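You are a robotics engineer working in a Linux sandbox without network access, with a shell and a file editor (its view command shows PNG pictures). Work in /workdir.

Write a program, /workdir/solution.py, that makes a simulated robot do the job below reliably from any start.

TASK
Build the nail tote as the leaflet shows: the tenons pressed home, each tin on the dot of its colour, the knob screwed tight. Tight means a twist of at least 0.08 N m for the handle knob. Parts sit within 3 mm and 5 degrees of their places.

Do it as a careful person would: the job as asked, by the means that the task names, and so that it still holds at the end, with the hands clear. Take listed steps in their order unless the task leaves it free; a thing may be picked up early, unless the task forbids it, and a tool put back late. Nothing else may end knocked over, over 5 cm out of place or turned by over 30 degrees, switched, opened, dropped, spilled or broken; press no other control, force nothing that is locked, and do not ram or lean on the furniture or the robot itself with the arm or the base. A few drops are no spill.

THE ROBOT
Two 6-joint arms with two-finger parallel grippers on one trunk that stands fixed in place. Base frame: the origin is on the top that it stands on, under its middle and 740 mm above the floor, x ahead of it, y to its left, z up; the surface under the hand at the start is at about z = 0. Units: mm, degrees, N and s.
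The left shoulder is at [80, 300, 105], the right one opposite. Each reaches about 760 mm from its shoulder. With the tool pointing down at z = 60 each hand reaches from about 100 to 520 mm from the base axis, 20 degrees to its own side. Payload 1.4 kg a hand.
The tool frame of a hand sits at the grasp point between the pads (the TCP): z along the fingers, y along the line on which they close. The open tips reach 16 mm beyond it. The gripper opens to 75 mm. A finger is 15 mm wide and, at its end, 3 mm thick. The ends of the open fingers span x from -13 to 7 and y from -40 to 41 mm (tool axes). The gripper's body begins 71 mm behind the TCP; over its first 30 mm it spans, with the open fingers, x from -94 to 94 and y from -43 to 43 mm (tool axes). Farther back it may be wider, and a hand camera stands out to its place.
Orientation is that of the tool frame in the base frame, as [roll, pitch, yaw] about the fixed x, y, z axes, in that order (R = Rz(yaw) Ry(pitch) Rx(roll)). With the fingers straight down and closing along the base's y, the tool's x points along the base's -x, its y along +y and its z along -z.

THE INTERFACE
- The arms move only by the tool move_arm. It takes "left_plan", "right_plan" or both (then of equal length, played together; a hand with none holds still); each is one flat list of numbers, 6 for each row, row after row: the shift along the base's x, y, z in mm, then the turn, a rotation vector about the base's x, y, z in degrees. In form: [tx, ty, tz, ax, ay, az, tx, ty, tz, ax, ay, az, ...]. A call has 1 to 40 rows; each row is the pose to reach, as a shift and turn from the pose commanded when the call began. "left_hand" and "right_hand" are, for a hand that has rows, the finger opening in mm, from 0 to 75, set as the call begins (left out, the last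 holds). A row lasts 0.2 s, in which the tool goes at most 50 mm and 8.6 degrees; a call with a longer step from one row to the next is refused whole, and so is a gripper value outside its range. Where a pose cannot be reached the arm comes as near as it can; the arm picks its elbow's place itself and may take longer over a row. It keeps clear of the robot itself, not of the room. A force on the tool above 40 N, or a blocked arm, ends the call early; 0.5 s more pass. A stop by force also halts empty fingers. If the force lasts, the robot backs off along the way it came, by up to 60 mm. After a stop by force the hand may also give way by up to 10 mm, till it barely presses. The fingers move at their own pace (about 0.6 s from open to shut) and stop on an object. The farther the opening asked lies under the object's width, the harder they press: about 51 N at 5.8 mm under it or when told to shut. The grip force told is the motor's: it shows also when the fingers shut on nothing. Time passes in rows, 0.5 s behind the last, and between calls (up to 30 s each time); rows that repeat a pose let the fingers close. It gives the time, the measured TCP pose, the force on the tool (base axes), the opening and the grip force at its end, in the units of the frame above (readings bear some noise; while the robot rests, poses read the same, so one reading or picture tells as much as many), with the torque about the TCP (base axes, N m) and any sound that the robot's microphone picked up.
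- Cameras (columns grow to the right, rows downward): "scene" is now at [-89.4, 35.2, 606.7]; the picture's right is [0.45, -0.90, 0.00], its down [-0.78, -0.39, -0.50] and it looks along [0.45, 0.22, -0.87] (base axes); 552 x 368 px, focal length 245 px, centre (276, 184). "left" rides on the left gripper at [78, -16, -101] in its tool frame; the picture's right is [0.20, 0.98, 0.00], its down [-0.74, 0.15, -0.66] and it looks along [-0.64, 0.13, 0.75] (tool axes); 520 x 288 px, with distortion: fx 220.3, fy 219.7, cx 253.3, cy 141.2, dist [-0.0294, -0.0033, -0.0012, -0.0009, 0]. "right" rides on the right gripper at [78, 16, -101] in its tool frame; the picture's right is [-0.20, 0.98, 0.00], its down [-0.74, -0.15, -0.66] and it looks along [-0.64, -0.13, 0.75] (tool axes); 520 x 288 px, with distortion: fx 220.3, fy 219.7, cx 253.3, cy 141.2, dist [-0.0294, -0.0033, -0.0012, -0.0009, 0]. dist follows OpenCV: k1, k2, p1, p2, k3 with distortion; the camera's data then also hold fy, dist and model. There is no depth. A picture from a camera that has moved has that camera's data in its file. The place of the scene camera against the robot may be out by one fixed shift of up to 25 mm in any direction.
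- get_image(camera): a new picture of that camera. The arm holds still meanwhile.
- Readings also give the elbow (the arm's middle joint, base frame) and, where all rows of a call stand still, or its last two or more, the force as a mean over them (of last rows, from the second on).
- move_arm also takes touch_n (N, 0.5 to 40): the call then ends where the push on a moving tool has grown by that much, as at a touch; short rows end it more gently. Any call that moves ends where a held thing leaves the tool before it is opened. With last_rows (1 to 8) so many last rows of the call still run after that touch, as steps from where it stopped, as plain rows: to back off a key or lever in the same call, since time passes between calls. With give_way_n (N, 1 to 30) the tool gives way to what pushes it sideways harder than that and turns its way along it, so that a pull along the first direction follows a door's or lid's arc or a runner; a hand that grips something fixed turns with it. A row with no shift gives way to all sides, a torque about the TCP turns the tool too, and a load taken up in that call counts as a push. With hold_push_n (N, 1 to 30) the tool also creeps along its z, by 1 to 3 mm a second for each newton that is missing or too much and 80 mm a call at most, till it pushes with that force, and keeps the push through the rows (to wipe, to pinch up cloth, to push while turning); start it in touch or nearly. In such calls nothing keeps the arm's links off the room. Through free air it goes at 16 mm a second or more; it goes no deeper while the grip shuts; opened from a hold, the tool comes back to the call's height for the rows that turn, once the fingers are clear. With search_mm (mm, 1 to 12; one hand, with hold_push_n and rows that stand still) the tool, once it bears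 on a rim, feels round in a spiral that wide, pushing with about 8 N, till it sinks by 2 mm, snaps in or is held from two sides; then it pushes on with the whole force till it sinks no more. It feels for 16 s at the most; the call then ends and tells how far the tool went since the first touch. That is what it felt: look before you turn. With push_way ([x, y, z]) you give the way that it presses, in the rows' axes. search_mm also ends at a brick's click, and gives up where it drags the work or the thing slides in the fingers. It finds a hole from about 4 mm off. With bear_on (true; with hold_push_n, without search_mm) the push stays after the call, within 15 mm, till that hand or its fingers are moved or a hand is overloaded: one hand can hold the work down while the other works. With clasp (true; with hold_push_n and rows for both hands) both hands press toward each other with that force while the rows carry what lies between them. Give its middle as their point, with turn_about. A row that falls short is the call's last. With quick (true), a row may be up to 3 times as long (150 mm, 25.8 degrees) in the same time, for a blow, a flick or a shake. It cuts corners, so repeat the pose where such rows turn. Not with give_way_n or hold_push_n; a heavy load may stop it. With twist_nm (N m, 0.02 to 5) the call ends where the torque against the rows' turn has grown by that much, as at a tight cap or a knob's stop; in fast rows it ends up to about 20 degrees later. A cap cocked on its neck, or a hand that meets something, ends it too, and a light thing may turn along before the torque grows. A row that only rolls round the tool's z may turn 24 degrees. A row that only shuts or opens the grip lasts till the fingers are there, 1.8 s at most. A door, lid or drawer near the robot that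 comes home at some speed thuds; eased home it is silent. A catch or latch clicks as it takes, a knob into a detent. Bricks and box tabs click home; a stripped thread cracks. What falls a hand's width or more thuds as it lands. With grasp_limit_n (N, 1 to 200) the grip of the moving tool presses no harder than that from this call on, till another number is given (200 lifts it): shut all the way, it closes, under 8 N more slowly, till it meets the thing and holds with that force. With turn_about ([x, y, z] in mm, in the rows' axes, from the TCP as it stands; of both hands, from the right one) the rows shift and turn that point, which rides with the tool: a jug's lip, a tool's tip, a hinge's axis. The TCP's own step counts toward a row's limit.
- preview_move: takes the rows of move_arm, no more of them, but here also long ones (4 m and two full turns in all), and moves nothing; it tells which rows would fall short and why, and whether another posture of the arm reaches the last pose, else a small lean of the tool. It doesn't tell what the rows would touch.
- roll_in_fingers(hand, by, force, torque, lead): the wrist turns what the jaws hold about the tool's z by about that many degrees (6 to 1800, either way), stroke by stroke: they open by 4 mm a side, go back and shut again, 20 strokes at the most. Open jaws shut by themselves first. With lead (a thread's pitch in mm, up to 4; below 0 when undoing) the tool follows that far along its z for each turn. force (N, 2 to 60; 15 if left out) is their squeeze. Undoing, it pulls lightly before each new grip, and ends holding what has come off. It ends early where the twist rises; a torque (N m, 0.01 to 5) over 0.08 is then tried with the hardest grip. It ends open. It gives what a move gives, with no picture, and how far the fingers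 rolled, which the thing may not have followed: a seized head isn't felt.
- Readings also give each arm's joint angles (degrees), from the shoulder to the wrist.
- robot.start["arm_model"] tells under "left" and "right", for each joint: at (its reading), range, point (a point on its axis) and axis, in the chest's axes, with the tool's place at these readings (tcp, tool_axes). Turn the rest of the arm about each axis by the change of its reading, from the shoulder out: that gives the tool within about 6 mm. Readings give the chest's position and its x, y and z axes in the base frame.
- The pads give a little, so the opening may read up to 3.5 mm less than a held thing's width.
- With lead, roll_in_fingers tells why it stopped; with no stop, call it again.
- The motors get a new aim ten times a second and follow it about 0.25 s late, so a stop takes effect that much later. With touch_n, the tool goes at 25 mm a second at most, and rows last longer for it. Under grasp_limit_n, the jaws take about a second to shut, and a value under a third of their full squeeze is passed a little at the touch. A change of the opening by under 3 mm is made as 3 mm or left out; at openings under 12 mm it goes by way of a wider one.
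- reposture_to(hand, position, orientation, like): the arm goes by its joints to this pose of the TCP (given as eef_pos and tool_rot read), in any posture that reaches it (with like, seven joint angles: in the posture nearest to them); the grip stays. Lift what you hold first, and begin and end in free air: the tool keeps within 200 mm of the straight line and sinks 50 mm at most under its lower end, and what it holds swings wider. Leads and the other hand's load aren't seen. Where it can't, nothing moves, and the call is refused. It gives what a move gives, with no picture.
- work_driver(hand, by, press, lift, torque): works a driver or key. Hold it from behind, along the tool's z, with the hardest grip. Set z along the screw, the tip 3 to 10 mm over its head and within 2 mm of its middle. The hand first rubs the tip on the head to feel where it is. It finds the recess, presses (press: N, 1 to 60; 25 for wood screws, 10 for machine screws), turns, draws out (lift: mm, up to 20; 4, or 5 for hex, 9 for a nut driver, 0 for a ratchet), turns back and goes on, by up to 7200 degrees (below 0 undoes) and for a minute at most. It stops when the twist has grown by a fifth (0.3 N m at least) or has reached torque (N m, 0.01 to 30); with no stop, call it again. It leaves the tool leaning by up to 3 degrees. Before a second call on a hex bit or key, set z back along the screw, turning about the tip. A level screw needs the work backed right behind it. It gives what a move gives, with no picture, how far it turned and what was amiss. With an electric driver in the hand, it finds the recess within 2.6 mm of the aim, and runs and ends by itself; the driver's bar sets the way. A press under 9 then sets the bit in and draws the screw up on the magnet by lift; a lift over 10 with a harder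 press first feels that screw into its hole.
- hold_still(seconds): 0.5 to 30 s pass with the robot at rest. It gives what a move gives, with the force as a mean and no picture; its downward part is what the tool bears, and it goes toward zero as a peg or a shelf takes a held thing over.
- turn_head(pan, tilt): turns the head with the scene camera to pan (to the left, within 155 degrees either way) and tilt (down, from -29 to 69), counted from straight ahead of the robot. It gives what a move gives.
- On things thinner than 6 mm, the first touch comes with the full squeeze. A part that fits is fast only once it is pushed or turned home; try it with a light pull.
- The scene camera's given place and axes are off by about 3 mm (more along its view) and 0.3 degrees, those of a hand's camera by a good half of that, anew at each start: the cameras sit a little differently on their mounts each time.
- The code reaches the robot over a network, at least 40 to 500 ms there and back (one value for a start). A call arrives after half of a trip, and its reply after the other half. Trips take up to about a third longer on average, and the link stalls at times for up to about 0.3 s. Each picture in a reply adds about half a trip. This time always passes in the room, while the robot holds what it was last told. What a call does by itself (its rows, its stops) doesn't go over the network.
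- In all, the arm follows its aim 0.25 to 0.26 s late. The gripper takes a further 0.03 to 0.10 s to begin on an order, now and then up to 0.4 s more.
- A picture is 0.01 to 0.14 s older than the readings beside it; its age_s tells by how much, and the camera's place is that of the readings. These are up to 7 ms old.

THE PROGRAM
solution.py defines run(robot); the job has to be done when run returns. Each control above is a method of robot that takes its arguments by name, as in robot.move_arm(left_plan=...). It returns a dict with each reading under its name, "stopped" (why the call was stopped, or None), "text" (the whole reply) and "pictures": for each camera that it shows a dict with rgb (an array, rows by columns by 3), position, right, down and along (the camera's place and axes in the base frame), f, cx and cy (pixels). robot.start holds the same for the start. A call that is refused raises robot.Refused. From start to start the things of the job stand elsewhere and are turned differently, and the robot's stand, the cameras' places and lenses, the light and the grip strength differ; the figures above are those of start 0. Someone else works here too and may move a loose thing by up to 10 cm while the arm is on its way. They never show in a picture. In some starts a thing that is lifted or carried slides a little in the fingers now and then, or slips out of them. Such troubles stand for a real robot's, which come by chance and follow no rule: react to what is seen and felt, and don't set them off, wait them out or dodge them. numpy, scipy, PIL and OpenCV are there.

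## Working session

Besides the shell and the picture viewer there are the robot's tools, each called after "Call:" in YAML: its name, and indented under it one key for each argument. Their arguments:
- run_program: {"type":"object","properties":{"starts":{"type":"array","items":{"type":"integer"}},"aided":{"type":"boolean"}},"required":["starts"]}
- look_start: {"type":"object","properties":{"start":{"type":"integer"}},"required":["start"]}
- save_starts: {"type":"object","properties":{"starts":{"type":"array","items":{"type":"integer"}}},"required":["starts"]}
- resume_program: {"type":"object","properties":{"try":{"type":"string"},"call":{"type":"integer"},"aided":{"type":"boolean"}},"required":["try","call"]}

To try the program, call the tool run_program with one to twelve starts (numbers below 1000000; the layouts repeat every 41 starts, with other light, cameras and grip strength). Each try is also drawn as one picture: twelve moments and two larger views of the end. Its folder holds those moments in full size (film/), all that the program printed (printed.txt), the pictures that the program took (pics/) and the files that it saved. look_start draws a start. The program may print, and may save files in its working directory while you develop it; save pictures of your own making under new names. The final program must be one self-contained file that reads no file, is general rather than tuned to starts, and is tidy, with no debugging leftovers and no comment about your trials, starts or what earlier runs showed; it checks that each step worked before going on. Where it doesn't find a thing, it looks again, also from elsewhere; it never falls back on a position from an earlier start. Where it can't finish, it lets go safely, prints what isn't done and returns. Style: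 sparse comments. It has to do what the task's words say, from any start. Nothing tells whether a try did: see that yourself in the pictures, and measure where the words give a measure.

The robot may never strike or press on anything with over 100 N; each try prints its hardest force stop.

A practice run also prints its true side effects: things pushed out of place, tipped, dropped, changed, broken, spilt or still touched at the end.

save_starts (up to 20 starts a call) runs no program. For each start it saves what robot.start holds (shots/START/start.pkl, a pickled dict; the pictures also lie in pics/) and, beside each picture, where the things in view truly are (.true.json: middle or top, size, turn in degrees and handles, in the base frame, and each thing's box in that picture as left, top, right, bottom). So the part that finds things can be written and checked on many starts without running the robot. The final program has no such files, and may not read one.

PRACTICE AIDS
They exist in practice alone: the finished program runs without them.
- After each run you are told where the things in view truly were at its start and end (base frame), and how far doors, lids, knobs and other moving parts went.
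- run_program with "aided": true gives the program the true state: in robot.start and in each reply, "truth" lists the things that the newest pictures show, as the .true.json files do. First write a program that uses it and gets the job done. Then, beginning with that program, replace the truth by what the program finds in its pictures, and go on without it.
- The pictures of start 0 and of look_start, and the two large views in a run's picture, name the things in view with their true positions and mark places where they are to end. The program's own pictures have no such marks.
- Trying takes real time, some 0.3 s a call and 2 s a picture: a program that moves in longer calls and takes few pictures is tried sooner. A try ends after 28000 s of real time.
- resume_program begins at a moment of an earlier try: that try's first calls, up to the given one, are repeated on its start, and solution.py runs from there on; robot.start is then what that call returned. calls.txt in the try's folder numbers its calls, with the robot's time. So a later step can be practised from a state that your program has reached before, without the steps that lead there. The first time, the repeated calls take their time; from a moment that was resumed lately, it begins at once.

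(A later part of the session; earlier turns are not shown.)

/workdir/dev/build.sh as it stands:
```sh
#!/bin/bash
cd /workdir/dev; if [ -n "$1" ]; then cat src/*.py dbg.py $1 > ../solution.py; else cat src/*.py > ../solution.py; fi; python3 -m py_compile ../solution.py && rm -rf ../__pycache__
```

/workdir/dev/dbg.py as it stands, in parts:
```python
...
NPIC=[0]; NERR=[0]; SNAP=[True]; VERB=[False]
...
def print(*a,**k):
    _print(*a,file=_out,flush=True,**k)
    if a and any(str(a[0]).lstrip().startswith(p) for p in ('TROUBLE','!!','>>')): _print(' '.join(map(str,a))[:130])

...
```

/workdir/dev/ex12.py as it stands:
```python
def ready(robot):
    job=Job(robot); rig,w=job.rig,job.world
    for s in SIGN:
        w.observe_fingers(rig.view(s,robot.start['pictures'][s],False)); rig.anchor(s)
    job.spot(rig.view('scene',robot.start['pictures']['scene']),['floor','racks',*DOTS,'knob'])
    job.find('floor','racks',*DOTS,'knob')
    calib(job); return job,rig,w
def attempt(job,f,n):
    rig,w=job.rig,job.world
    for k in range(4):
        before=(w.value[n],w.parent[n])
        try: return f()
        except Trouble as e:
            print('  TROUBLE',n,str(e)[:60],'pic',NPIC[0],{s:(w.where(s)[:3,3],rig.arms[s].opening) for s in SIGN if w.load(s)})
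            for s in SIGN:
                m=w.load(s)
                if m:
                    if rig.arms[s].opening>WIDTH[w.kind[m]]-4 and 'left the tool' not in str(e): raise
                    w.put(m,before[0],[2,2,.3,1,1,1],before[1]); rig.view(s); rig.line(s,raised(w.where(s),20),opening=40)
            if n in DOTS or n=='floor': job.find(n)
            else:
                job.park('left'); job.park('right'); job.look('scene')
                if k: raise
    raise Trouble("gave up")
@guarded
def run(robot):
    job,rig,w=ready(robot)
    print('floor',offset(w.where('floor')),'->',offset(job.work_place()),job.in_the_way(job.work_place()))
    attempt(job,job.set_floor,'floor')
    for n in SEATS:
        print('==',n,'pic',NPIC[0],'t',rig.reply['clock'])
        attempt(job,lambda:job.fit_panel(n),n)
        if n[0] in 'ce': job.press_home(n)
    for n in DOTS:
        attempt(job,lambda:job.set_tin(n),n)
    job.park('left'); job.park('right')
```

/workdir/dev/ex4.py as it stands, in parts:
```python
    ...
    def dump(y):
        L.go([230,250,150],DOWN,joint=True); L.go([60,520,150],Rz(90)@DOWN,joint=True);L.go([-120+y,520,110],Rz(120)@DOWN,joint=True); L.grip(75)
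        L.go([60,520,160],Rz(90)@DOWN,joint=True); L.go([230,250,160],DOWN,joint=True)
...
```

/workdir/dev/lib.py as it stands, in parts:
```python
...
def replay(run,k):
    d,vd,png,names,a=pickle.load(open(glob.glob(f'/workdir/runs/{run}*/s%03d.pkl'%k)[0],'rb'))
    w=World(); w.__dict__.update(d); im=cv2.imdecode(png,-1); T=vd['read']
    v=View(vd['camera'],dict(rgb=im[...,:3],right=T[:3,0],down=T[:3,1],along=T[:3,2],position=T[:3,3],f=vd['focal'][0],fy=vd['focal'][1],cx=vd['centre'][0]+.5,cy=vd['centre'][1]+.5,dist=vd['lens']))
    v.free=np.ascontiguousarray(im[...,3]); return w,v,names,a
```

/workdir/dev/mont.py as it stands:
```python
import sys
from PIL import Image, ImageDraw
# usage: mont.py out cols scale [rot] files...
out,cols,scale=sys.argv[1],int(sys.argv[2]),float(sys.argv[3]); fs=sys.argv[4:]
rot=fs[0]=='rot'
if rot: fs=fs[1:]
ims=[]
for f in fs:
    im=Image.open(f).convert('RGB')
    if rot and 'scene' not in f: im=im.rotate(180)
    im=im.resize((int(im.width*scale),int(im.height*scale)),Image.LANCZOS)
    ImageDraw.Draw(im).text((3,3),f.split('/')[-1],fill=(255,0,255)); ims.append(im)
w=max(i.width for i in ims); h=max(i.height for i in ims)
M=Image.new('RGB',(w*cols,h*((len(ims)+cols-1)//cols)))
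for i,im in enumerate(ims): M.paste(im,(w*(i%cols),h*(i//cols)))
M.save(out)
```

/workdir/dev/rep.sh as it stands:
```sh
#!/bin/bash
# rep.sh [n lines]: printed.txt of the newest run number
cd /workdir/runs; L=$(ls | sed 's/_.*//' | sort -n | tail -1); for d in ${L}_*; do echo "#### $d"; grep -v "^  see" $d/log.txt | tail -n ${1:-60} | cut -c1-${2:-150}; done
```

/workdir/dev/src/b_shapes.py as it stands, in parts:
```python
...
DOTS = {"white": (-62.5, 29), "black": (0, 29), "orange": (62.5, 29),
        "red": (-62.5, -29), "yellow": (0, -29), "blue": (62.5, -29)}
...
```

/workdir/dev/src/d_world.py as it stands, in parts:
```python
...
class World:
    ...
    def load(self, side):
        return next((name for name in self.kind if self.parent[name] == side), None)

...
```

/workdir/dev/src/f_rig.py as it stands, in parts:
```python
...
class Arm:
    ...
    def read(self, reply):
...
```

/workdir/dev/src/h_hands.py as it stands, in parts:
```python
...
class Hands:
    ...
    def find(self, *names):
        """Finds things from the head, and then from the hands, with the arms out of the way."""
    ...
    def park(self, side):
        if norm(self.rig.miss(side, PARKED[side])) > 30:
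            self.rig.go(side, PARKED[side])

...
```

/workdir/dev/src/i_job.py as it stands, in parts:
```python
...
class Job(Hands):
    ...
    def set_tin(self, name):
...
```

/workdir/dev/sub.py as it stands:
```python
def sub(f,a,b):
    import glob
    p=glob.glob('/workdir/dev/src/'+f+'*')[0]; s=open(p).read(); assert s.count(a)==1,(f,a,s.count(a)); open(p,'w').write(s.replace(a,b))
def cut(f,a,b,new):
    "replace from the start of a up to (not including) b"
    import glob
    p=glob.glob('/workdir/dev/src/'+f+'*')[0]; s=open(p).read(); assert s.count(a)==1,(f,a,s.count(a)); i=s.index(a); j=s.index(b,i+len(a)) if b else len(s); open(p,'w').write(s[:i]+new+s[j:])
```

Call:
run_program:
  starts: [4,9,20]

```text
start 4: the program ran to its end; ended at 318 s after 199 calls; force stops 0; side effects: none; picture: runs/018_start4/film.png
truly, at the start (base frame, mm): tote floor middle [213.0, 55.0, 7.0], turned -17.0 degrees; long divider middle [435.0, 40.0, 24.0], turned -90.0 degrees; tote side middle [475.0, 40.0, 24.0], turned -90.0 degrees; tote side middle [515.0, 40.0, 24.0], turned -90.0 degrees; red nail tin middle [384.0, 156.0, 29.0], turned 2.0 degrees; yellow nail tin middle [404.0, -141.0, 29.0], turned -38.0 degrees; blue nail tin middle [537.0, -195.0, 29.0], turned -147.0 degrees; white nail tin middle [231.0, -214.0, 29.0], turned -125.0 degrees; black nail tin middle [441.0, -213.0, 29.0], turned -58.0 degrees; orange nail tin middle [306.0, -213.0, 29.0], turned -165.0 degrees; handle rod middle [459.0, 290.0, 22.0], turned 0.0 degrees; cross divider middle [310.0, 247.0, 30.0], turned -90.0 degrees; cross divider middle [310.0, 289.0, 30.0], turned -90.0 degrees; tote end middle [310.0, 331.0, 87.0], turned -90.0 degrees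; tote end middle [310.0, 373.0, 87.0], turned -90.0 degrees; handle knob middle [233.0, -95.0, 11.0], turned 145.0 degrees
truly, at the end (base frame, mm): tote floor middle [242.0, 86.0, 7.0], turned -89.0 degrees; long divider middle [435.0, 40.0, 24.0], turned -90.0 degrees; tote side middle [475.0, 40.0, 24.0], turned -90.0 degrees; tote side middle [515.0, 40.0, 24.0], turned -90.0 degrees; red nail tin middle [384.0, 156.0, 29.0], turned 2.0 degrees; yellow nail tin middle [404.0, -141.0, 29.0], turned -38.0 degrees; blue nail tin middle [537.0, -195.0, 29.0], turned -147.0 degrees; white nail tin middle [231.0, -214.0, 29.0], turned -125.0 degrees; black nail tin middle [441.0, -213.0, 29.0], turned -58.0 degrees; orange nail tin middle [306.0, -213.0, 29.0], turned -165.0 degrees; handle rod middle [459.0, 290.0, 22.0], turned 0.0 degrees; cross divider middle [242.0, 117.0, 28.0], turned -89.0 degrees; cross divider middle [243.0, 55.0, 28.0], turned -89.0 degrees; tote end middle [243.0, -10.0, 85.0], turned -89.0 degrees; tote end middle [270.0, 315.0, 29.0], turned 180.0 degrees; handle knob middle [233.0, -95.0, 11.0], turned 145.0 degrees
  !! t=289 stopped in row 9 (left hand): the held thing left the tool; the commanded pose is now the measured one ['stopped in row
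  TROUBLE end 2 stopped in row 9 (left hand): the held thing left the tool;  pic 57 {'left': (array([240.6, 188.6, 191. ]), 0.0)}
  TROUBLE end 2 the end 2 is not in the fingers pic 60 {}
CRASH Trouble('the end 2 is not in the fingers') [('attempt', 1626), ('<lambda>', 1646), ('fit_panel', 1453), ('pick', 1302)]

start 9: the program ran to its end; ended at 133 s after 57 calls; force stops 0; side effects: none; picture: runs/018_start9/film.png
truly, at the start (base frame, mm): tote floor middle [255.0, 212.0, 7.0], turned 176.0 degrees; long divider middle [435.0, 140.0, 24.0], turned -90.0 degrees; tote side middle [475.0, 140.0, 24.0], turned -90.0 degrees; tote side middle [515.0, 140.0, 24.0], turned -90.0 degrees; red nail tin middle [322.0, 13.0, 29.0], turned -73.0 degrees; yellow nail tin middle [212.0, 55.0, 29.0], turned -165.0 degrees; blue nail tin middle [121.0, 58.0, 29.0], turned -111.0 degrees; white nail tin middle [490.0, -157.0, 29.0], turned 117.0 degrees; black nail tin middle [374.0, -199.0, 29.0], turned -70.0 degrees; orange nail tin middle [363.0, -95.0, 29.0], turned -61.0 degrees; handle rod middle [459.0, 390.0, 22.0], turned 0.0 degrees; cross divider middle [310.0, 347.0, 30.0], turned -90.0 degrees; cross divider middle [310.0, 389.0, 30.0], turned -90.0 degrees; tote end middle [310.0, 431.0, 87.0], turned -90.0 degrees; tote end middle [310.0, 473.0, 87.0], turned -90.0 degrees; handle knob middle [412.0, 13.0, 11.0], turned 34.0 degrees
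truly, at the end (base frame, mm): tote floor middle [255.0, 212.0, 7.0], turned 176.0 degrees; long divider middle [435.0, 140.0, 24.0], turned -90.0 degrees; tote side middle [475.0, 140.0, 24.0], turned -90.0 degrees; tote side middle [515.0, 140.0, 24.0], turned -90.0 degrees; red nail tin middle [212.0, -149.0, 29.0], turned -178.0 degrees; yellow nail tin middle [170.0, -23.0, 29.0], turned -164.0 degrees; blue nail tin middle [121.0, 58.0, 29.0], turned -111.0 degrees; white nail tin middle [490.0, -157.0, 29.0], turned 117.0 degrees; black nail tin middle [374.0, -199.0, 29.0], turned -70.0 degrees; orange nail tin middle [363.0, -95.0, 29.0], turned -61.0 degrees; handle rod middle [459.0, 390.0, 22.0], turned 0.0 degrees; cross divider middle [310.0, 347.0, 30.0], turned -90.0 degrees; cross divider middle [310.0, 389.0, 30.0], turned -90.0 degrees; tote end middle [310.0, 431.0, 87.0], turned -90.0 degrees; tote end middle [310.0, 473.0, 87.0], turned -90.0 degrees; handle knob middle [412.0, 13.0, 11.0], turned 34.0 degrees
  TROUBLE floor the yellow is not where it was pic 27 {}
  TROUBLE floor the yellow is not where it was pic 29 {}
  TROUBLE floor the yellow is not where it was pic 31 {}
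  TROUBLE floor the yellow is not where it was pic 33 {}
CRASH Trouble('gave up') [('run', 1611), ('run', 1643), ('attempt', 1638)]

start 20: the program ran to its end; ended at 122 s after 55 calls; force stops 0; side effects: none; picture: runs/018_start20/film.png
truly, at the start (base frame, mm): tote floor middle [262.0, 134.0, 7.0], turned -94.0 degrees; long divider middle [385.0, 90.0, 24.0], turned -90.0 degrees; tote side middle [425.0, 90.0, 24.0], turned -90.0 degrees; tote side middle [465.0, 90.0, 24.0], turned -90.0 degrees; red nail tin middle [194.0, -40.0, 29.0], turned -111.0 degrees; yellow nail tin middle [591.0, -152.0, 29.0], turned 14.0 degrees; blue nail tin middle [317.0, -49.0, 29.0], turned 176.0 degrees; white nail tin middle [413.0, -151.0, 29.0], turned 137.0 degrees; black nail tin middle [55.0, 111.0, 29.0], turned 6.0 degrees; orange nail tin middle [4.0, -119.0, 29.0], turned 71.0 degrees; handle rod middle [409.0, 340.0, 22.0], turned 0.0 degrees; cross divider middle [260.0, 297.0, 30.0], turned -90.0 degrees; cross divider middle [260.0, 339.0, 30.0], turned -90.0 degrees; tote end middle [260.0, 381.0, 87.0], turned -90.0 degrees; tote end middle [260.0, 423.0, 87.0], turned -90.0 degrees; handle knob middle [215.0, -217.0, 11.0], turned -105.0 degrees
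truly, at the end (base frame, mm): tote floor middle [262.0, 134.0, 7.0], turned -94.0 degrees; long divider middle [385.0, 90.0, 24.0], turned -90.0 degrees; tote side middle [425.0, 90.0, 24.0], turned -90.0 degrees; tote side middle [465.0, 90.0, 24.0], turned -90.0 degrees; red nail tin middle [184.0, -135.0, 29.0], turned -111.0 degrees; yellow nail tin middle [591.0, -152.0, 29.0], turned 14.0 degrees; blue nail tin middle [381.0, -77.0, 29.0], turned 177.0 degrees; white nail tin middle [413.0, -151.0, 29.0], turned 137.0 degrees; black nail tin middle [55.0, 111.0, 29.0], turned 6.0 degrees; orange nail tin middle [4.0, -119.0, 29.0], turned 71.0 degrees; handle rod middle [409.0, 340.0, 22.0], turned 0.0 degrees; cross divider middle [260.0, 297.0, 30.0], turned -90.0 degrees; cross divider middle [260.0, 339.0, 30.0], turned -90.0 degrees; tote end middle [260.0, 381.0, 87.0], turned -90.0 degrees; tote end middle [260.0, 423.0, 87.0], turned -90.0 degrees; handle knob middle [215.0, -217.0, 11.0], turned -105.0 degrees
  TROUBLE floor the blue is not where it was pic 27 {}
  TROUBLE floor the blue is not where it was pic 29 {}
  TROUBLE floor the blue is not where it was pic 31 {}
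  TROUBLE floor the blue is not where it was pic 33 {}
CRASH Trouble('gave up') [('run', 1611), ('run', 1643), ('attempt', 1638)]
```

```bash
cd /workdir/runs/018_start4; grep -v "^  see" log.txt | cut -c1-140 | head -40; python3 ../../dev/mont.py /tmp/a.png 2 0.75 o056_?.jpg o057_?.jpg o058_?.jpg o059_?.jpg; tail -32 calls.txt | head -14
```

```text
floor [217.5  64.2  14.   -0.1   0.  -16.7] -> [250.  80.  14.   0.   0. -90.] []
  pick floor right [  0.8   1.7 -12.    0.2  -0.3  -0.5] [ 1.   0.7 -2.5 -0.2 -0.  -0.3]
== cross 1 pic 26 t 73.9
  pick cross 1 left [  0.5  -0.2 -22.5   0.1   0.3  -0.4] [-0.7  0.9 -0.3  0.6  0.1  0.1]
  tenon (1, 1, 1) [ 0.9  3.9  4.4  3.6 11.2 10.9] [ 1.4  2.3  1.   0.6 -0.1  0. ]
  press cross 1 17 True
== cross 2 pic 35 t 138.0
  pick cross 2 left [ -2.1  -0.  -21.6   0.    0.5  -0.3] [-0.6 -0.2 -0.5 -0.1  0.1 -0.3]
  tenon (1, 1, 1) [ 0.5  3.8  3.8  3.8 11.2 10.5] [ 1.4  2.9  2.1  0.1 -0.   0.4]
  press cross 2 17 True
== end 1 pic 44 t 197.2
  pick end 1 left [  8.6   0.6 -31.3   0.2  -0.5   0.1] [ 0.8 -2.1  3.1  0.1 -0.5 -0.2]
  tenon (1, 1, 1) [4.6 5.4 4.9 4.8 0.1 1.3] [10.2  3.6 10.9 -0.1 -1.6  0.5]
  tenon (-1, 1, 1) [ 2.9  5.5  6.   5.9 10.4 10.5] [-6.6  4.6  1.3  0.7  0.8 -0.7]
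  press end 1 17 True
== end 2 pic 55 t 270.4
  pick end 2 left [  4.1  -1.1 -35.4  -0.5   0.9   0. ] [-1.   1.  -0.3  0.2  0.1 -0. ]
  !! t=289 stopped in row 9 (left hand): the held thing left the tool; the commanded pose is now the measured one ['stopped in row 9 (left h
  TROUBLE end 2 stopped in row 9 (left hand): the held thing left the tool;  pic 57 {'left': (array([240.6, 188.6, 191. ]), 0.0)}
  pick end 2 left [  3.8   0.5 -33.6  -0.1   0.2  -0.2] [ 0.6 -0.1 -1.6  0.   0.2 -0.2]
  TROUBLE end 2 the end 2 is not in the fingers pic 60 {}
Traceback (most recent call last):
  File "solution.py", line 1611, in run
    try: f(robot)
         ~^^^^^^^
  File "solution.py", line 1646, in run
    attempt(job,lambda:job.fit_panel(n),n)
    ~~~~~~~^^^^^^^^^^^^^^^^^^^^^^^^^^^^^^^
  File "solution.py", line 1626, in attempt
    try: return f()
                ~^^
  File "solution.py", line 1646, in <lambda>
    attempt(job,lambda:job.fit_panel(n),n)
                       ~~~~~~~~~~~~~^^^
  File "solution.py", line 1453, in fit_panel
    self.pick(name, plan, 30)
    ~~~~~~~~~^^^^^^^^^^^^^^^^
  File "solution.py", line 1302, in pick
    raise Trouble(f"the {name} is not in the fingers")
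<run_path>.Trouble: the end 2 is not in the fingers
168 270.4 s move_arm
169 274.3 s move_arm
170 274.4 s get_image
171 275.5 s move_arm
172 276.5 s move_arm
173 278.1 s move_arm
174 278.2 s get_image
175 279.3 s move_arm
176 280.3 s move_arm
177 281.3 s move_arm
178 283.3 s move_arm
179 284.9 s move_arm
180 286.5 s move_arm
181 289.1 s move_arm
```

View /tmp/a.png

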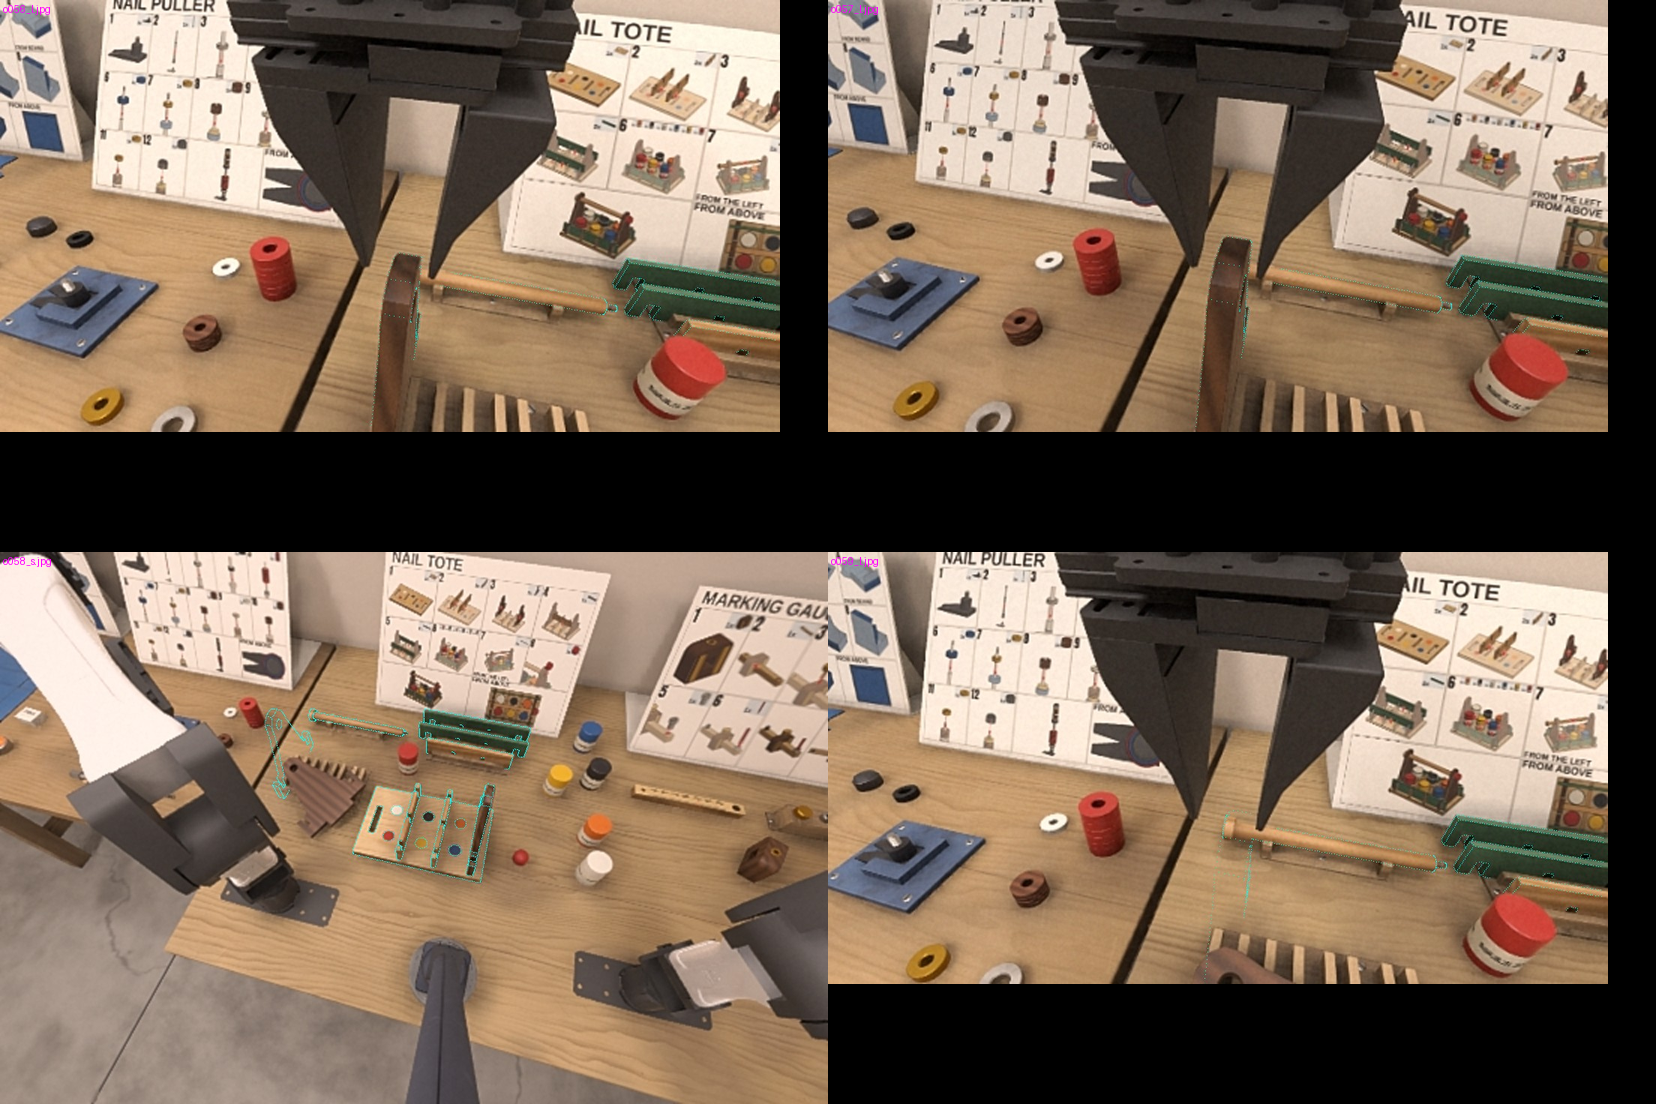

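```bash
cd /workdir/dev
cat >> dbg.py <<'E'
import glob
CALLS=[0]
class Counted:
    def __init__(s,r): s.r=r; s.start=r.start; s.Refused=r.Refused
    def __getattr__(s,k):
        f=getattr(s.r,k)
        def g(*a,**kw): CALLS[0]+=1; return f(*a,**kw)
        return g
def ck(job,tag):
    print('== CK',tag,'call',CALLS[0],'pic',NPIC[0],'t',job.rig.reply['clock'])
    extra={k:v for k,v in job.__dict__.items() if k not in ('rig','world','view')}
    pickle.dump((job.world.__dict__,{s:a.__dict__ for s,a in job.rig.arms.items()},CALLS[0],extra),open('ck_%s.pkl'%tag.replace(' ',''),'wb'))
def restore(robot,run,tag):
    job=Job(Counted(robot)); d,arms,CALLS[0],extra=pickle.load(open(glob.glob('/workdir/runs/%s*/ck_%s.pkl'%(run,tag))[0],'rb'))
    job.world.__dict__.update(d)
    for s in arms: job.rig.arms[s].__dict__.update(arms[s])
    return job,job.rig,job.world
E
python3 - <<'E'
s=open('ex12.py').read()
s=s.replace("job=Job(robot);","job=Job(Counted(robot));")
s=s.replace("if n in DOTS or n=='floor': job.find(n)","if 'not where' in str(e): job.find(str(e).split()[1])\n            elif n in DOTS or n=='floor': job.find(n)")
s=s.replace("print('==',n,'pic',NPIC[0],'t',rig.reply['clock'])","ck(job,n)")
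s=s.replace("        attempt(job,lambda:job.set_tin(n),n)\n","        ck(job,n); attempt(job,lambda:job.set_tin(n),n)\n")
s=s.replace("    job.park('left'); job.park('right')\n","    job.park('left'); job.park('right'); ck(job,'rod')\n") if s.endswith("    job.park('left'); job.park('right')\n") else 1/0
s=s.replace("                if k: raise\n","                if k or 'left the' in str(e): raise\n")
open('ex12.py','w').write(s)
import json,glob
for t in json.load(open('../shots/3/pics/000_scene.true.json'))['things']+json.load(open('../shots/3/pics/000_left.true.json'))['things']:
    if 'rod' in t['name'] or 'knob' in t['name']: print(t)
E
cat ex12.py | tail -16; ./build.sh ex12.py
```

```text
{'name': 'handle rod', 'centre': [409.0, 290.0, 22.0], 'size': [26.0, 26.0, 226.0], 'yaw': 0.0, 'tilt': 90, 'foot_top_z': [8.0, 36.0], 'box': [177, 136, 249, 150]}
{'name': 'handle knob', 'centre': [134.0, 156.0, 11.0], 'size': [28.0, 28.0, 22.0], 'yaw': -103.0, 'tilt': 0, 'foot_top_z': [0.0, 22.0], 'box': [231, 229, 243, 241]}
{'name': 'handle rod', 'centre': [409.0, 290.0, 22.0], 'size': [26.0, 26.0, 226.0], 'yaw': 0.0, 'tilt': 90, 'foot_top_z': [8.0, 36.0], 'box': [132, 38, 363, 100]}
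{'name': 'handle knob', 'centre': [134.0, 156.0, 11.0], 'size': [28.0, 28.0, 22.0], 'yaw': -103.0, 'tilt': 0, 'foot_top_z': [0.0, 22.0]}
            else:
                job.park('left'); job.park('right'); job.look('scene')
                if k or 'left the' in str(e): raise
    raise Trouble("gave up")
@guarded
def run(robot):
    job,rig,w=ready(robot)
    print('floor',offset(w.where('floor')),'->',offset(job.work_place()),job.in_the_way(job.work_place()))
    attempt(job,job.set_floor,'floor')
    for n in SEATS:
        ck(job,n)
        attempt(job,lambda:job.fit_panel(n),n)
        if n[0] in 'ce': job.press_home(n)
    for n in DOTS:
        ck(job,n); attempt(job,lambda:job.set_tin(n),n)
    job.park('left'); job.park('right'); ck(job,'rod')
```

Call:
run_program:
  starts: [0,9,20,25]

```text
start 0: the program ran to its end; ended at 513 s after 310 calls; force stops 0; side effects: none; picture: runs/019_start0/film.png
truly, at the start (base frame, mm): tote floor middle [210.0, 120.0, 7.0], turned -90.0 degrees; long divider middle [335.0, 90.0, 24.0], turned -90.0 degrees; tote side middle [375.0, 90.0, 24.0], turned -90.0 degrees; tote side middle [415.0, 90.0, 24.0], turned -90.0 degrees; red nail tin middle [83.0, 18.0, 29.0], turned 103.0 degrees; yellow nail tin middle [91.0, 168.0, 29.0], turned -138.0 degrees; blue nail tin middle [350.0, -83.0, 29.0], turned 155.0 degrees; white nail tin middle [211.0, -56.0, 29.0], turned 26.0 degrees; black nail tin middle [86.0, -154.0, 29.0], turned -18.0 degrees; orange nail tin middle [215.0, -147.0, 29.0], turned 33.0 degrees; handle rod middle [359.0, 340.0, 22.0], turned 0.0 degrees; cross divider middle [210.0, 297.0, 30.0], turned -90.0 degrees; cross divider middle [210.0, 339.0, 30.0], turned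 -90.0 degrees; tote end middle [210.0, 381.0, 87.0], turned -90.0 degrees; tote end middle [210.0, 423.0, 87.0], turned -90.0 degrees; handle knob middle [209.0, -220.0, 11.0], turned -140.0 degrees
truly, at the end (base frame, mm): tote floor middle [227.0, 69.0, 7.0], turned -94.0 degrees; long divider middle [227.0, 70.0, 34.0], turned -93.0 degrees; tote side middle [285.0, 66.0, 34.0], turned -94.0 degrees; tote side middle [169.0, 73.0, 34.0], turned -94.0 degrees; red nail tin middle [83.0, 18.0, 29.0], turned 103.0 degrees; yellow nail tin middle [91.0, 168.0, 29.0], turned -138.0 degrees; blue nail tin middle [350.0, -83.0, 29.0], turned 155.0 degrees; white nail tin middle [298.0, -180.0, 29.0], turned -4.0 degrees; black nail tin middle [86.0, -154.0, 29.0], turned -18.0 degrees; orange nail tin middle [215.0, -147.0, 29.0], turned 33.0 degrees; handle rod middle [359.0, 340.0, 22.0], turned 0.0 degrees; cross divider middle [229.0, 100.0, 28.0], turned -93.0 degrees; cross divider middle [225.0, 38.0, 28.0], turned -94.0 degrees; tote end middle [221.0, -26.0, 85.0], turned -94.0 degrees; tote end middle [233.0, 165.0, 85.0], turned -93.0 degrees; handle knob middle [209.0, -220.0, 11.0], turned -140.0 degrees
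  TROUBLE white there is no way to move the white pic 90 {}
  TROUBLE white there is no way to move the white pic 91 {}
  TROUBLE white there is no way to move the white pic 92 {}
  TROUBLE white there is no way to move the white pic 93 {}
CRASH Trouble('gave up') [('run', 1611), ('run', 1667), ('attempt', 1656)]

start 9: the program ran to its end; ended at 769 s after 527 calls; force stops 0; side effects: none; picture: runs/019_start9/film.png
truly, at the start (base frame, mm): tote floor middle [255.0, 212.0, 7.0], turned 176.0 degrees; long divider middle [435.0, 140.0, 24.0], turned -90.0 degrees; tote side middle [475.0, 140.0, 24.0], turned -90.0 degrees; tote side middle [515.0, 140.0, 24.0], turned -90.0 degrees; red nail tin middle [322.0, 13.0, 29.0], turned -73.0 degrees; yellow nail tin middle [212.0, 55.0, 29.0], turned -165.0 degrees; blue nail tin middle [121.0, 58.0, 29.0], turned -111.0 degrees; white nail tin middle [490.0, -157.0, 29.0], turned 117.0 degrees; black nail tin middle [374.0, -199.0, 29.0], turned -70.0 degrees; orange nail tin middle [363.0, -95.0, 29.0], turned -61.0 degrees; handle rod middle [459.0, 390.0, 22.0], turned 0.0 degrees; cross divider middle [310.0, 347.0, 30.0], turned -90.0 degrees; cross divider middle [310.0, 389.0, 30.0], turned -90.0 degrees; tote end middle [310.0, 431.0, 87.0], turned -90.0 degrees; tote end middle [310.0, 473.0, 87.0], turned -90.0 degrees; handle knob middle [412.0, 13.0, 11.0], turned 34.0 degrees
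truly, at the end (base frame, mm): tote floor middle [258.0, 92.0, 7.0], turned -88.0 degrees; long divider middle [258.0, 92.0, 34.0], turned -88.0 degrees; tote side middle [316.0, 93.0, 34.0], turned -88.0 degrees; tote side middle [201.0, 90.0, 34.0], turned -88.0 degrees; red nail tin middle [227.0, 152.0, 43.0], turned 19.0 degrees; yellow nail tin middle [228.0, 92.0, 43.0], turned -102.0 degrees; blue nail tin middle [232.0, 30.0, 43.0], turned -94.0 degrees; white nail tin middle [286.0, 154.0, 43.0], turned 148.0 degrees; black nail tin middle [286.0, 89.0, 43.0], turned -39.0 degrees; orange nail tin middle [290.0, 30.0, 43.0], turned -29.0 degrees; handle rod middle [459.0, 390.0, 22.0], turned 0.0 degrees; cross divider middle [257.0, 123.0, 28.0], turned -88.0 degrees; cross divider middle [259.0, 61.0, 28.0], turned -88.0 degrees; tote end middle [261.0, -4.0, 85.0], turned -88.0 degrees; tote end middle [256.0, 188.0, 85.0], turned -88.0 degrees; handle knob middle [412.0, 13.0, 11.0], turned 34.0 degrees

start 20: the program ran to its end; ended at 131 s after 56 calls; force stops 0; side effects: none; picture: runs/019_start20/film.png
truly, at the start (base frame, mm): tote floor middle [262.0, 134.0, 7.0], turned -94.0 degrees; long divider middle [385.0, 90.0, 24.0], turned -90.0 degrees; tote side middle [425.0, 90.0, 24.0], turned -90.0 degrees; tote side middle [465.0, 90.0, 24.0], turned -90.0 degrees; red nail tin middle [194.0, -40.0, 29.0], turned -111.0 degrees; yellow nail tin middle [591.0, -152.0, 29.0], turned 14.0 degrees; blue nail tin middle [317.0, -49.0, 29.0], turned 176.0 degrees; white nail tin middle [413.0, -151.0, 29.0], turned 137.0 degrees; black nail tin middle [55.0, 111.0, 29.0], turned 6.0 degrees; orange nail tin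 middle [4.0, -119.0, 29.0], turned 71.0 degrees; handle rod middle [409.0, 340.0, 22.0], turned 0.0 degrees; cross divider middle [260.0, 297.0, 30.0], turned -90.0 degrees; cross divider middle [260.0, 339.0, 30.0], turned -90.0 degrees; tote end middle [260.0, 381.0, 87.0], turned -90.0 degrees; tote end middle [260.0, 423.0, 87.0], turned -90.0 degrees; handle knob middle [215.0, -217.0, 11.0], turned -105.0 degrees
truly, at the end (base frame, mm): tote floor middle [262.0, 134.0, 7.0], turned -94.0 degrees; long divider middle [385.0, 90.0, 24.0], turned -90.0 degrees; tote side middle [425.0, 90.0, 24.0], turned -90.0 degrees; tote side middle [465.0, 90.0, 24.0], turned -90.0 degrees; red nail tin middle [244.0, -68.0, 20.0], turned -121.0 degrees; yellow nail tin middle [591.0, -152.0, 29.0], turned 14.0 degrees; blue nail tin middle [317.0, -49.0, 29.0], turned 176.0 degrees; white nail tin middle [413.0, -151.0, 29.0], turned 137.0 degrees; black nail tin middle [55.0, 111.0, 29.0], turned 6.0 degrees; orange nail tin middle [4.0, -119.0, 29.0], turned 71.0 degrees; handle rod middle [409.0, 340.0, 22.0], turned 0.0 degrees; cross divider middle [260.0, 297.0, 30.0], turned -90.0 degrees; cross divider middle [260.0, 339.0, 30.0], turned -90.0 degrees; tote end middle [260.0, 381.0, 87.0], turned -90.0 degrees; tote end middle [260.0, 423.0, 87.0], turned -90.0 degrees; handle knob middle [215.0, -217.0, 11.0], turned -105.0 degrees
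  !! t=61 stopped in row 7 (right hand): the held thing left the tool; the commanded pose is now the measured one ['stopped in row
  TROUBLE floor stopped in row 7 (right hand): the held thing left the tool; pic 24 {'right': (array([187.8, -48.2, 122. ]), 0.0)}
  TROUBLE floor the red is not where it was pic 26 {}
  !! t=131  ['left hand : row 17 (row 17: joint 4 at its end (1 is at the shoulder); short by 17.0 mm and 5.0 degrees)']
CRASH Blocked('the left arm fell short') [('park', 1215), ('go', 955), ('follow', 920), ('send', 897)]

start 25: the program ran to its end; ended at 625 s after 391 calls; force stops 0; side effects: none; picture: runs/019_start25/film.png
truly, at the start (base frame, mm): tote floor middle [310.0, 270.0, 7.0], turned -90.0 degrees; long divider middle [435.0, 240.0, 24.0], turned -90.0 degrees; tote side middle [475.0, 240.0, 24.0], turned -90.0 degrees; tote side middle [515.0, 240.0, 24.0], turned -90.0 degrees; red nail tin middle [466.0, 75.0, 29.0], turned -117.0 degrees; yellow nail tin middle [160.0, 348.0, 29.0], turned -38.0 degrees; blue nail tin middle [272.0, 68.0, 29.0], turned -162.0 degrees; white nail tin middle [359.0, 75.0, 29.0], turned -41.0 degrees; black nail tin middle [351.0, -89.0, 29.0], turned 75.0 degrees; orange nail tin middle [142.0, 153.0, 29.0], turned -140.0 degrees; handle rod middle [459.0, 490.0, 22.0], turned 0.0 degrees; cross divider middle [310.0, 447.0, 30.0], turned -90.0 degrees; cross divider middle [310.0, 489.0, 30.0], turned -90.0 degrees; tote end middle [310.0, 531.0, 87.0], turned -90.0 degrees; tote end middle [310.0, 573.0, 87.0], turned -90.0 degrees; handle knob middle [38.0, 172.0, 11.0], turned 54.0 degrees
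truly, at the end (base frame, mm): tote floor middle [269.0, 83.0, 7.0], turned -92.0 degrees; long divider middle [269.0, 83.0, 34.0], turned -91.0 degrees; tote side middle [327.0, 81.0, 34.0], turned -91.0 degrees; tote side middle [515.0, 240.0, 24.0], turned -90.0 degrees; red nail tin middle [466.0, 75.0, 29.0], turned -117.0 degrees; yellow nail tin middle [160.0, 348.0, 29.0], turned -38.0 degrees; blue nail tin middle [289.0, -191.0, 29.0], turned 168.0 degrees; white nail tin middle [208.0, -154.0, 29.0], turned -42.0 degrees; black nail tin middle [351.0, -89.0, 29.0], turned 75.0 degrees; orange nail tin middle [142.0, 153.0, 29.0], turned -140.0 degrees; handle rod middle [459.0, 490.0, 22.0], turned 0.0 degrees; cross divider middle [270.0, 114.0, 28.0], turned -92.0 degrees; cross divider middle [268.0, 52.0, 28.0], turned -92.0 degrees; tote end middle [266.0, -13.0, 85.0], turned -92.0 degrees; tote end middle [271.0, 179.0, 85.0], turned -91.0 degrees; handle knob middle [38.0, 172.0, 11.0], turned 54.0 degrees
  !! t=127 stopped in row 6 (left hand): the held thing left the tool; the commanded pose is now the measured one ['stopped in row
  TROUBLE floor stopped in row 6 (left hand): the held thing left the tool;  pic 32 {'left': (array([274.3, 113.2, 104.2]), 0.0)}
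  TROUBLE side 2 the fingers do not get round the side 2 pic 97 {}
  TROUBLE side 2 the fingers do not get round the side 2 pic 106 {}
CRASH Trouble('the fingers do not get round the side 2') [('attempt', 1643), ('<lambda>', 1664), ('fit_panel', 1453), ('pick', 1297)]
```

```bash
cd /workdir/runs; grep -v "^  see" 019_start9/log.txt | sed -n '/CK white/,$p' | cut -c1-150; echo; grep -v "^  see" 019_start25/log.txt | sed -n '/CK side 1/,/TROUBLE/p' | cut -c1-150
```

```text
== CK white call 336 pic 96 t 494.7
  tin right 1.5 20.0
  shows white 18 0.98
  pick white right [ -0.1   3.6 -19.   -0.6  -0.2  -0.2] [-0.9  0.6 -3.8 -0.3  0.4  0.1]
  set [ 0.8 -0.2  2.3 -0.5 -0.3 -0.9] [ 0.7  0.4  1.6  0.1  0.3 -0. ] [ 1.4 -0. ]
== CK black call 368 pic 102 t 542.5
  tin right 3.1 30.0
  shows black 18 0.88
  pick black right [  4.4   1.1 -21.9  -0.3   0.5  -0.1] [-0.3 -0.7  0.  -0.3  0.2  0.1]
  set [-0.1 -0.2  2.2  0.5  0.2 -1. ] [-2.5 -2.  -0.5  0.1  0.2 -0.3] [ 4.  -2.3]
== CK orange call 394 pic 107 t 575.9
  tin right 2.2 10.0
  shows orange 18 0.95
  pick orange right [  2.9   1.9 -19.7   0.1  -0.3  -0.5] [-3.  -1.7 -3.2 -0.4  0.9 -0.2]
  set [ 0.1 -0.3  3.7 -0.  -0.4 -0.5] [-0.2 -1.3 -0.5 -0.2  0.1  0.2] [0.8 1.1]
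== CK red call 428 pic 114 t 617.9
  tin left 1.3 20.0
  shows red 18 0.8
  pick red left [ -1.4  -2.7 -20.6   0.1  -0.7  -0.3] [-1.   0.9 -4.3  0.5  0.2 -0.4]
  shows red 18 0.78
  pick red left [ -2.3  -2.4 -18.9  -0.2   0.2   0.2] [-3.2  0.1 -3.1  0.4  0.5 -0.2]
  set [ 0.3  0.2  4.7 -0.1 -0.9 -0.5] [ 1.3  0.  -0.4 -0.  -0.6  0. ] [ 1.5 -0.8]
== CK yellow call 469 pic 122 t 678.5
  tin right 3.3 10.0
  shows yellow 18 0.96
  pick yellow right [  1.7   0.6 -21.   -0.    0.    0.5] [-0.1 -0.2  0.5  0.1  0.1  0.3]
  set [ 0.6  0.1  2.3 -0.2  0.2  2.8] [ 1.1  0.7  0.3  0.1 -0.2  0.4] [-1.  -1.8]
== CK blue call 494 pic 127 t 720.6
  tin right 2.2 0.0
  shows blue 18 0.81
  pick blue right [  0.1   2.1 -18.7   0.3  -0.4  -0.5] [-0.  -0.8 -1.4 -0.4 -0.2 -0.5]
  set [ 0.4  0.1  3.4 -0.  -0.6 -0.4] [ 0.4 -0.8 -0.3 -0.  -0.1 -0.3] [-0.9  0.3]
== CK rod call 527 pic 134 t 768.5

== CK side 1 call 280 pic 81 t 468.5
  pick side 1 left [ -0.2  -3.2 -17.9   0.2   0.   -0.2] [-2.1 -3.2 -2.7  0.3  0.5 -0. ]
  notch [-0.3  0.5 44.4  0.5 -0.3 -0.1] [ 0.8  0.3 -0.1  0.4 -0.3 -0. ]
== CK side 2 call 310 pic 89 t 511.3
  pick side 2 left [  0.9  -5.9 -15.8   0.1  -0.2  -0.1] [ 0.2 -1.  -5.   0.   0.2  0. ]
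  pick side 2 left [  0.1  -5.1 -19.    1.    0.4   0.2] [-0.6 -0.7 -4.4  0.6  0.6 -0.1]
  pick side 2 left [ -0.3  -5.1 -19.1   0.6   0.8   0.9] [-2.4 -1.2 -6.7  0.1  1.1  0.4]
  pick side 2 left [  0.1  -5.1 -19.3   1.    0.5   0.1] [-0.7 -0.6 -5.2  0.5  0.9  0.2]
  TROUBLE side 2 the fingers do not get round the side 2 pic 97 {}
```

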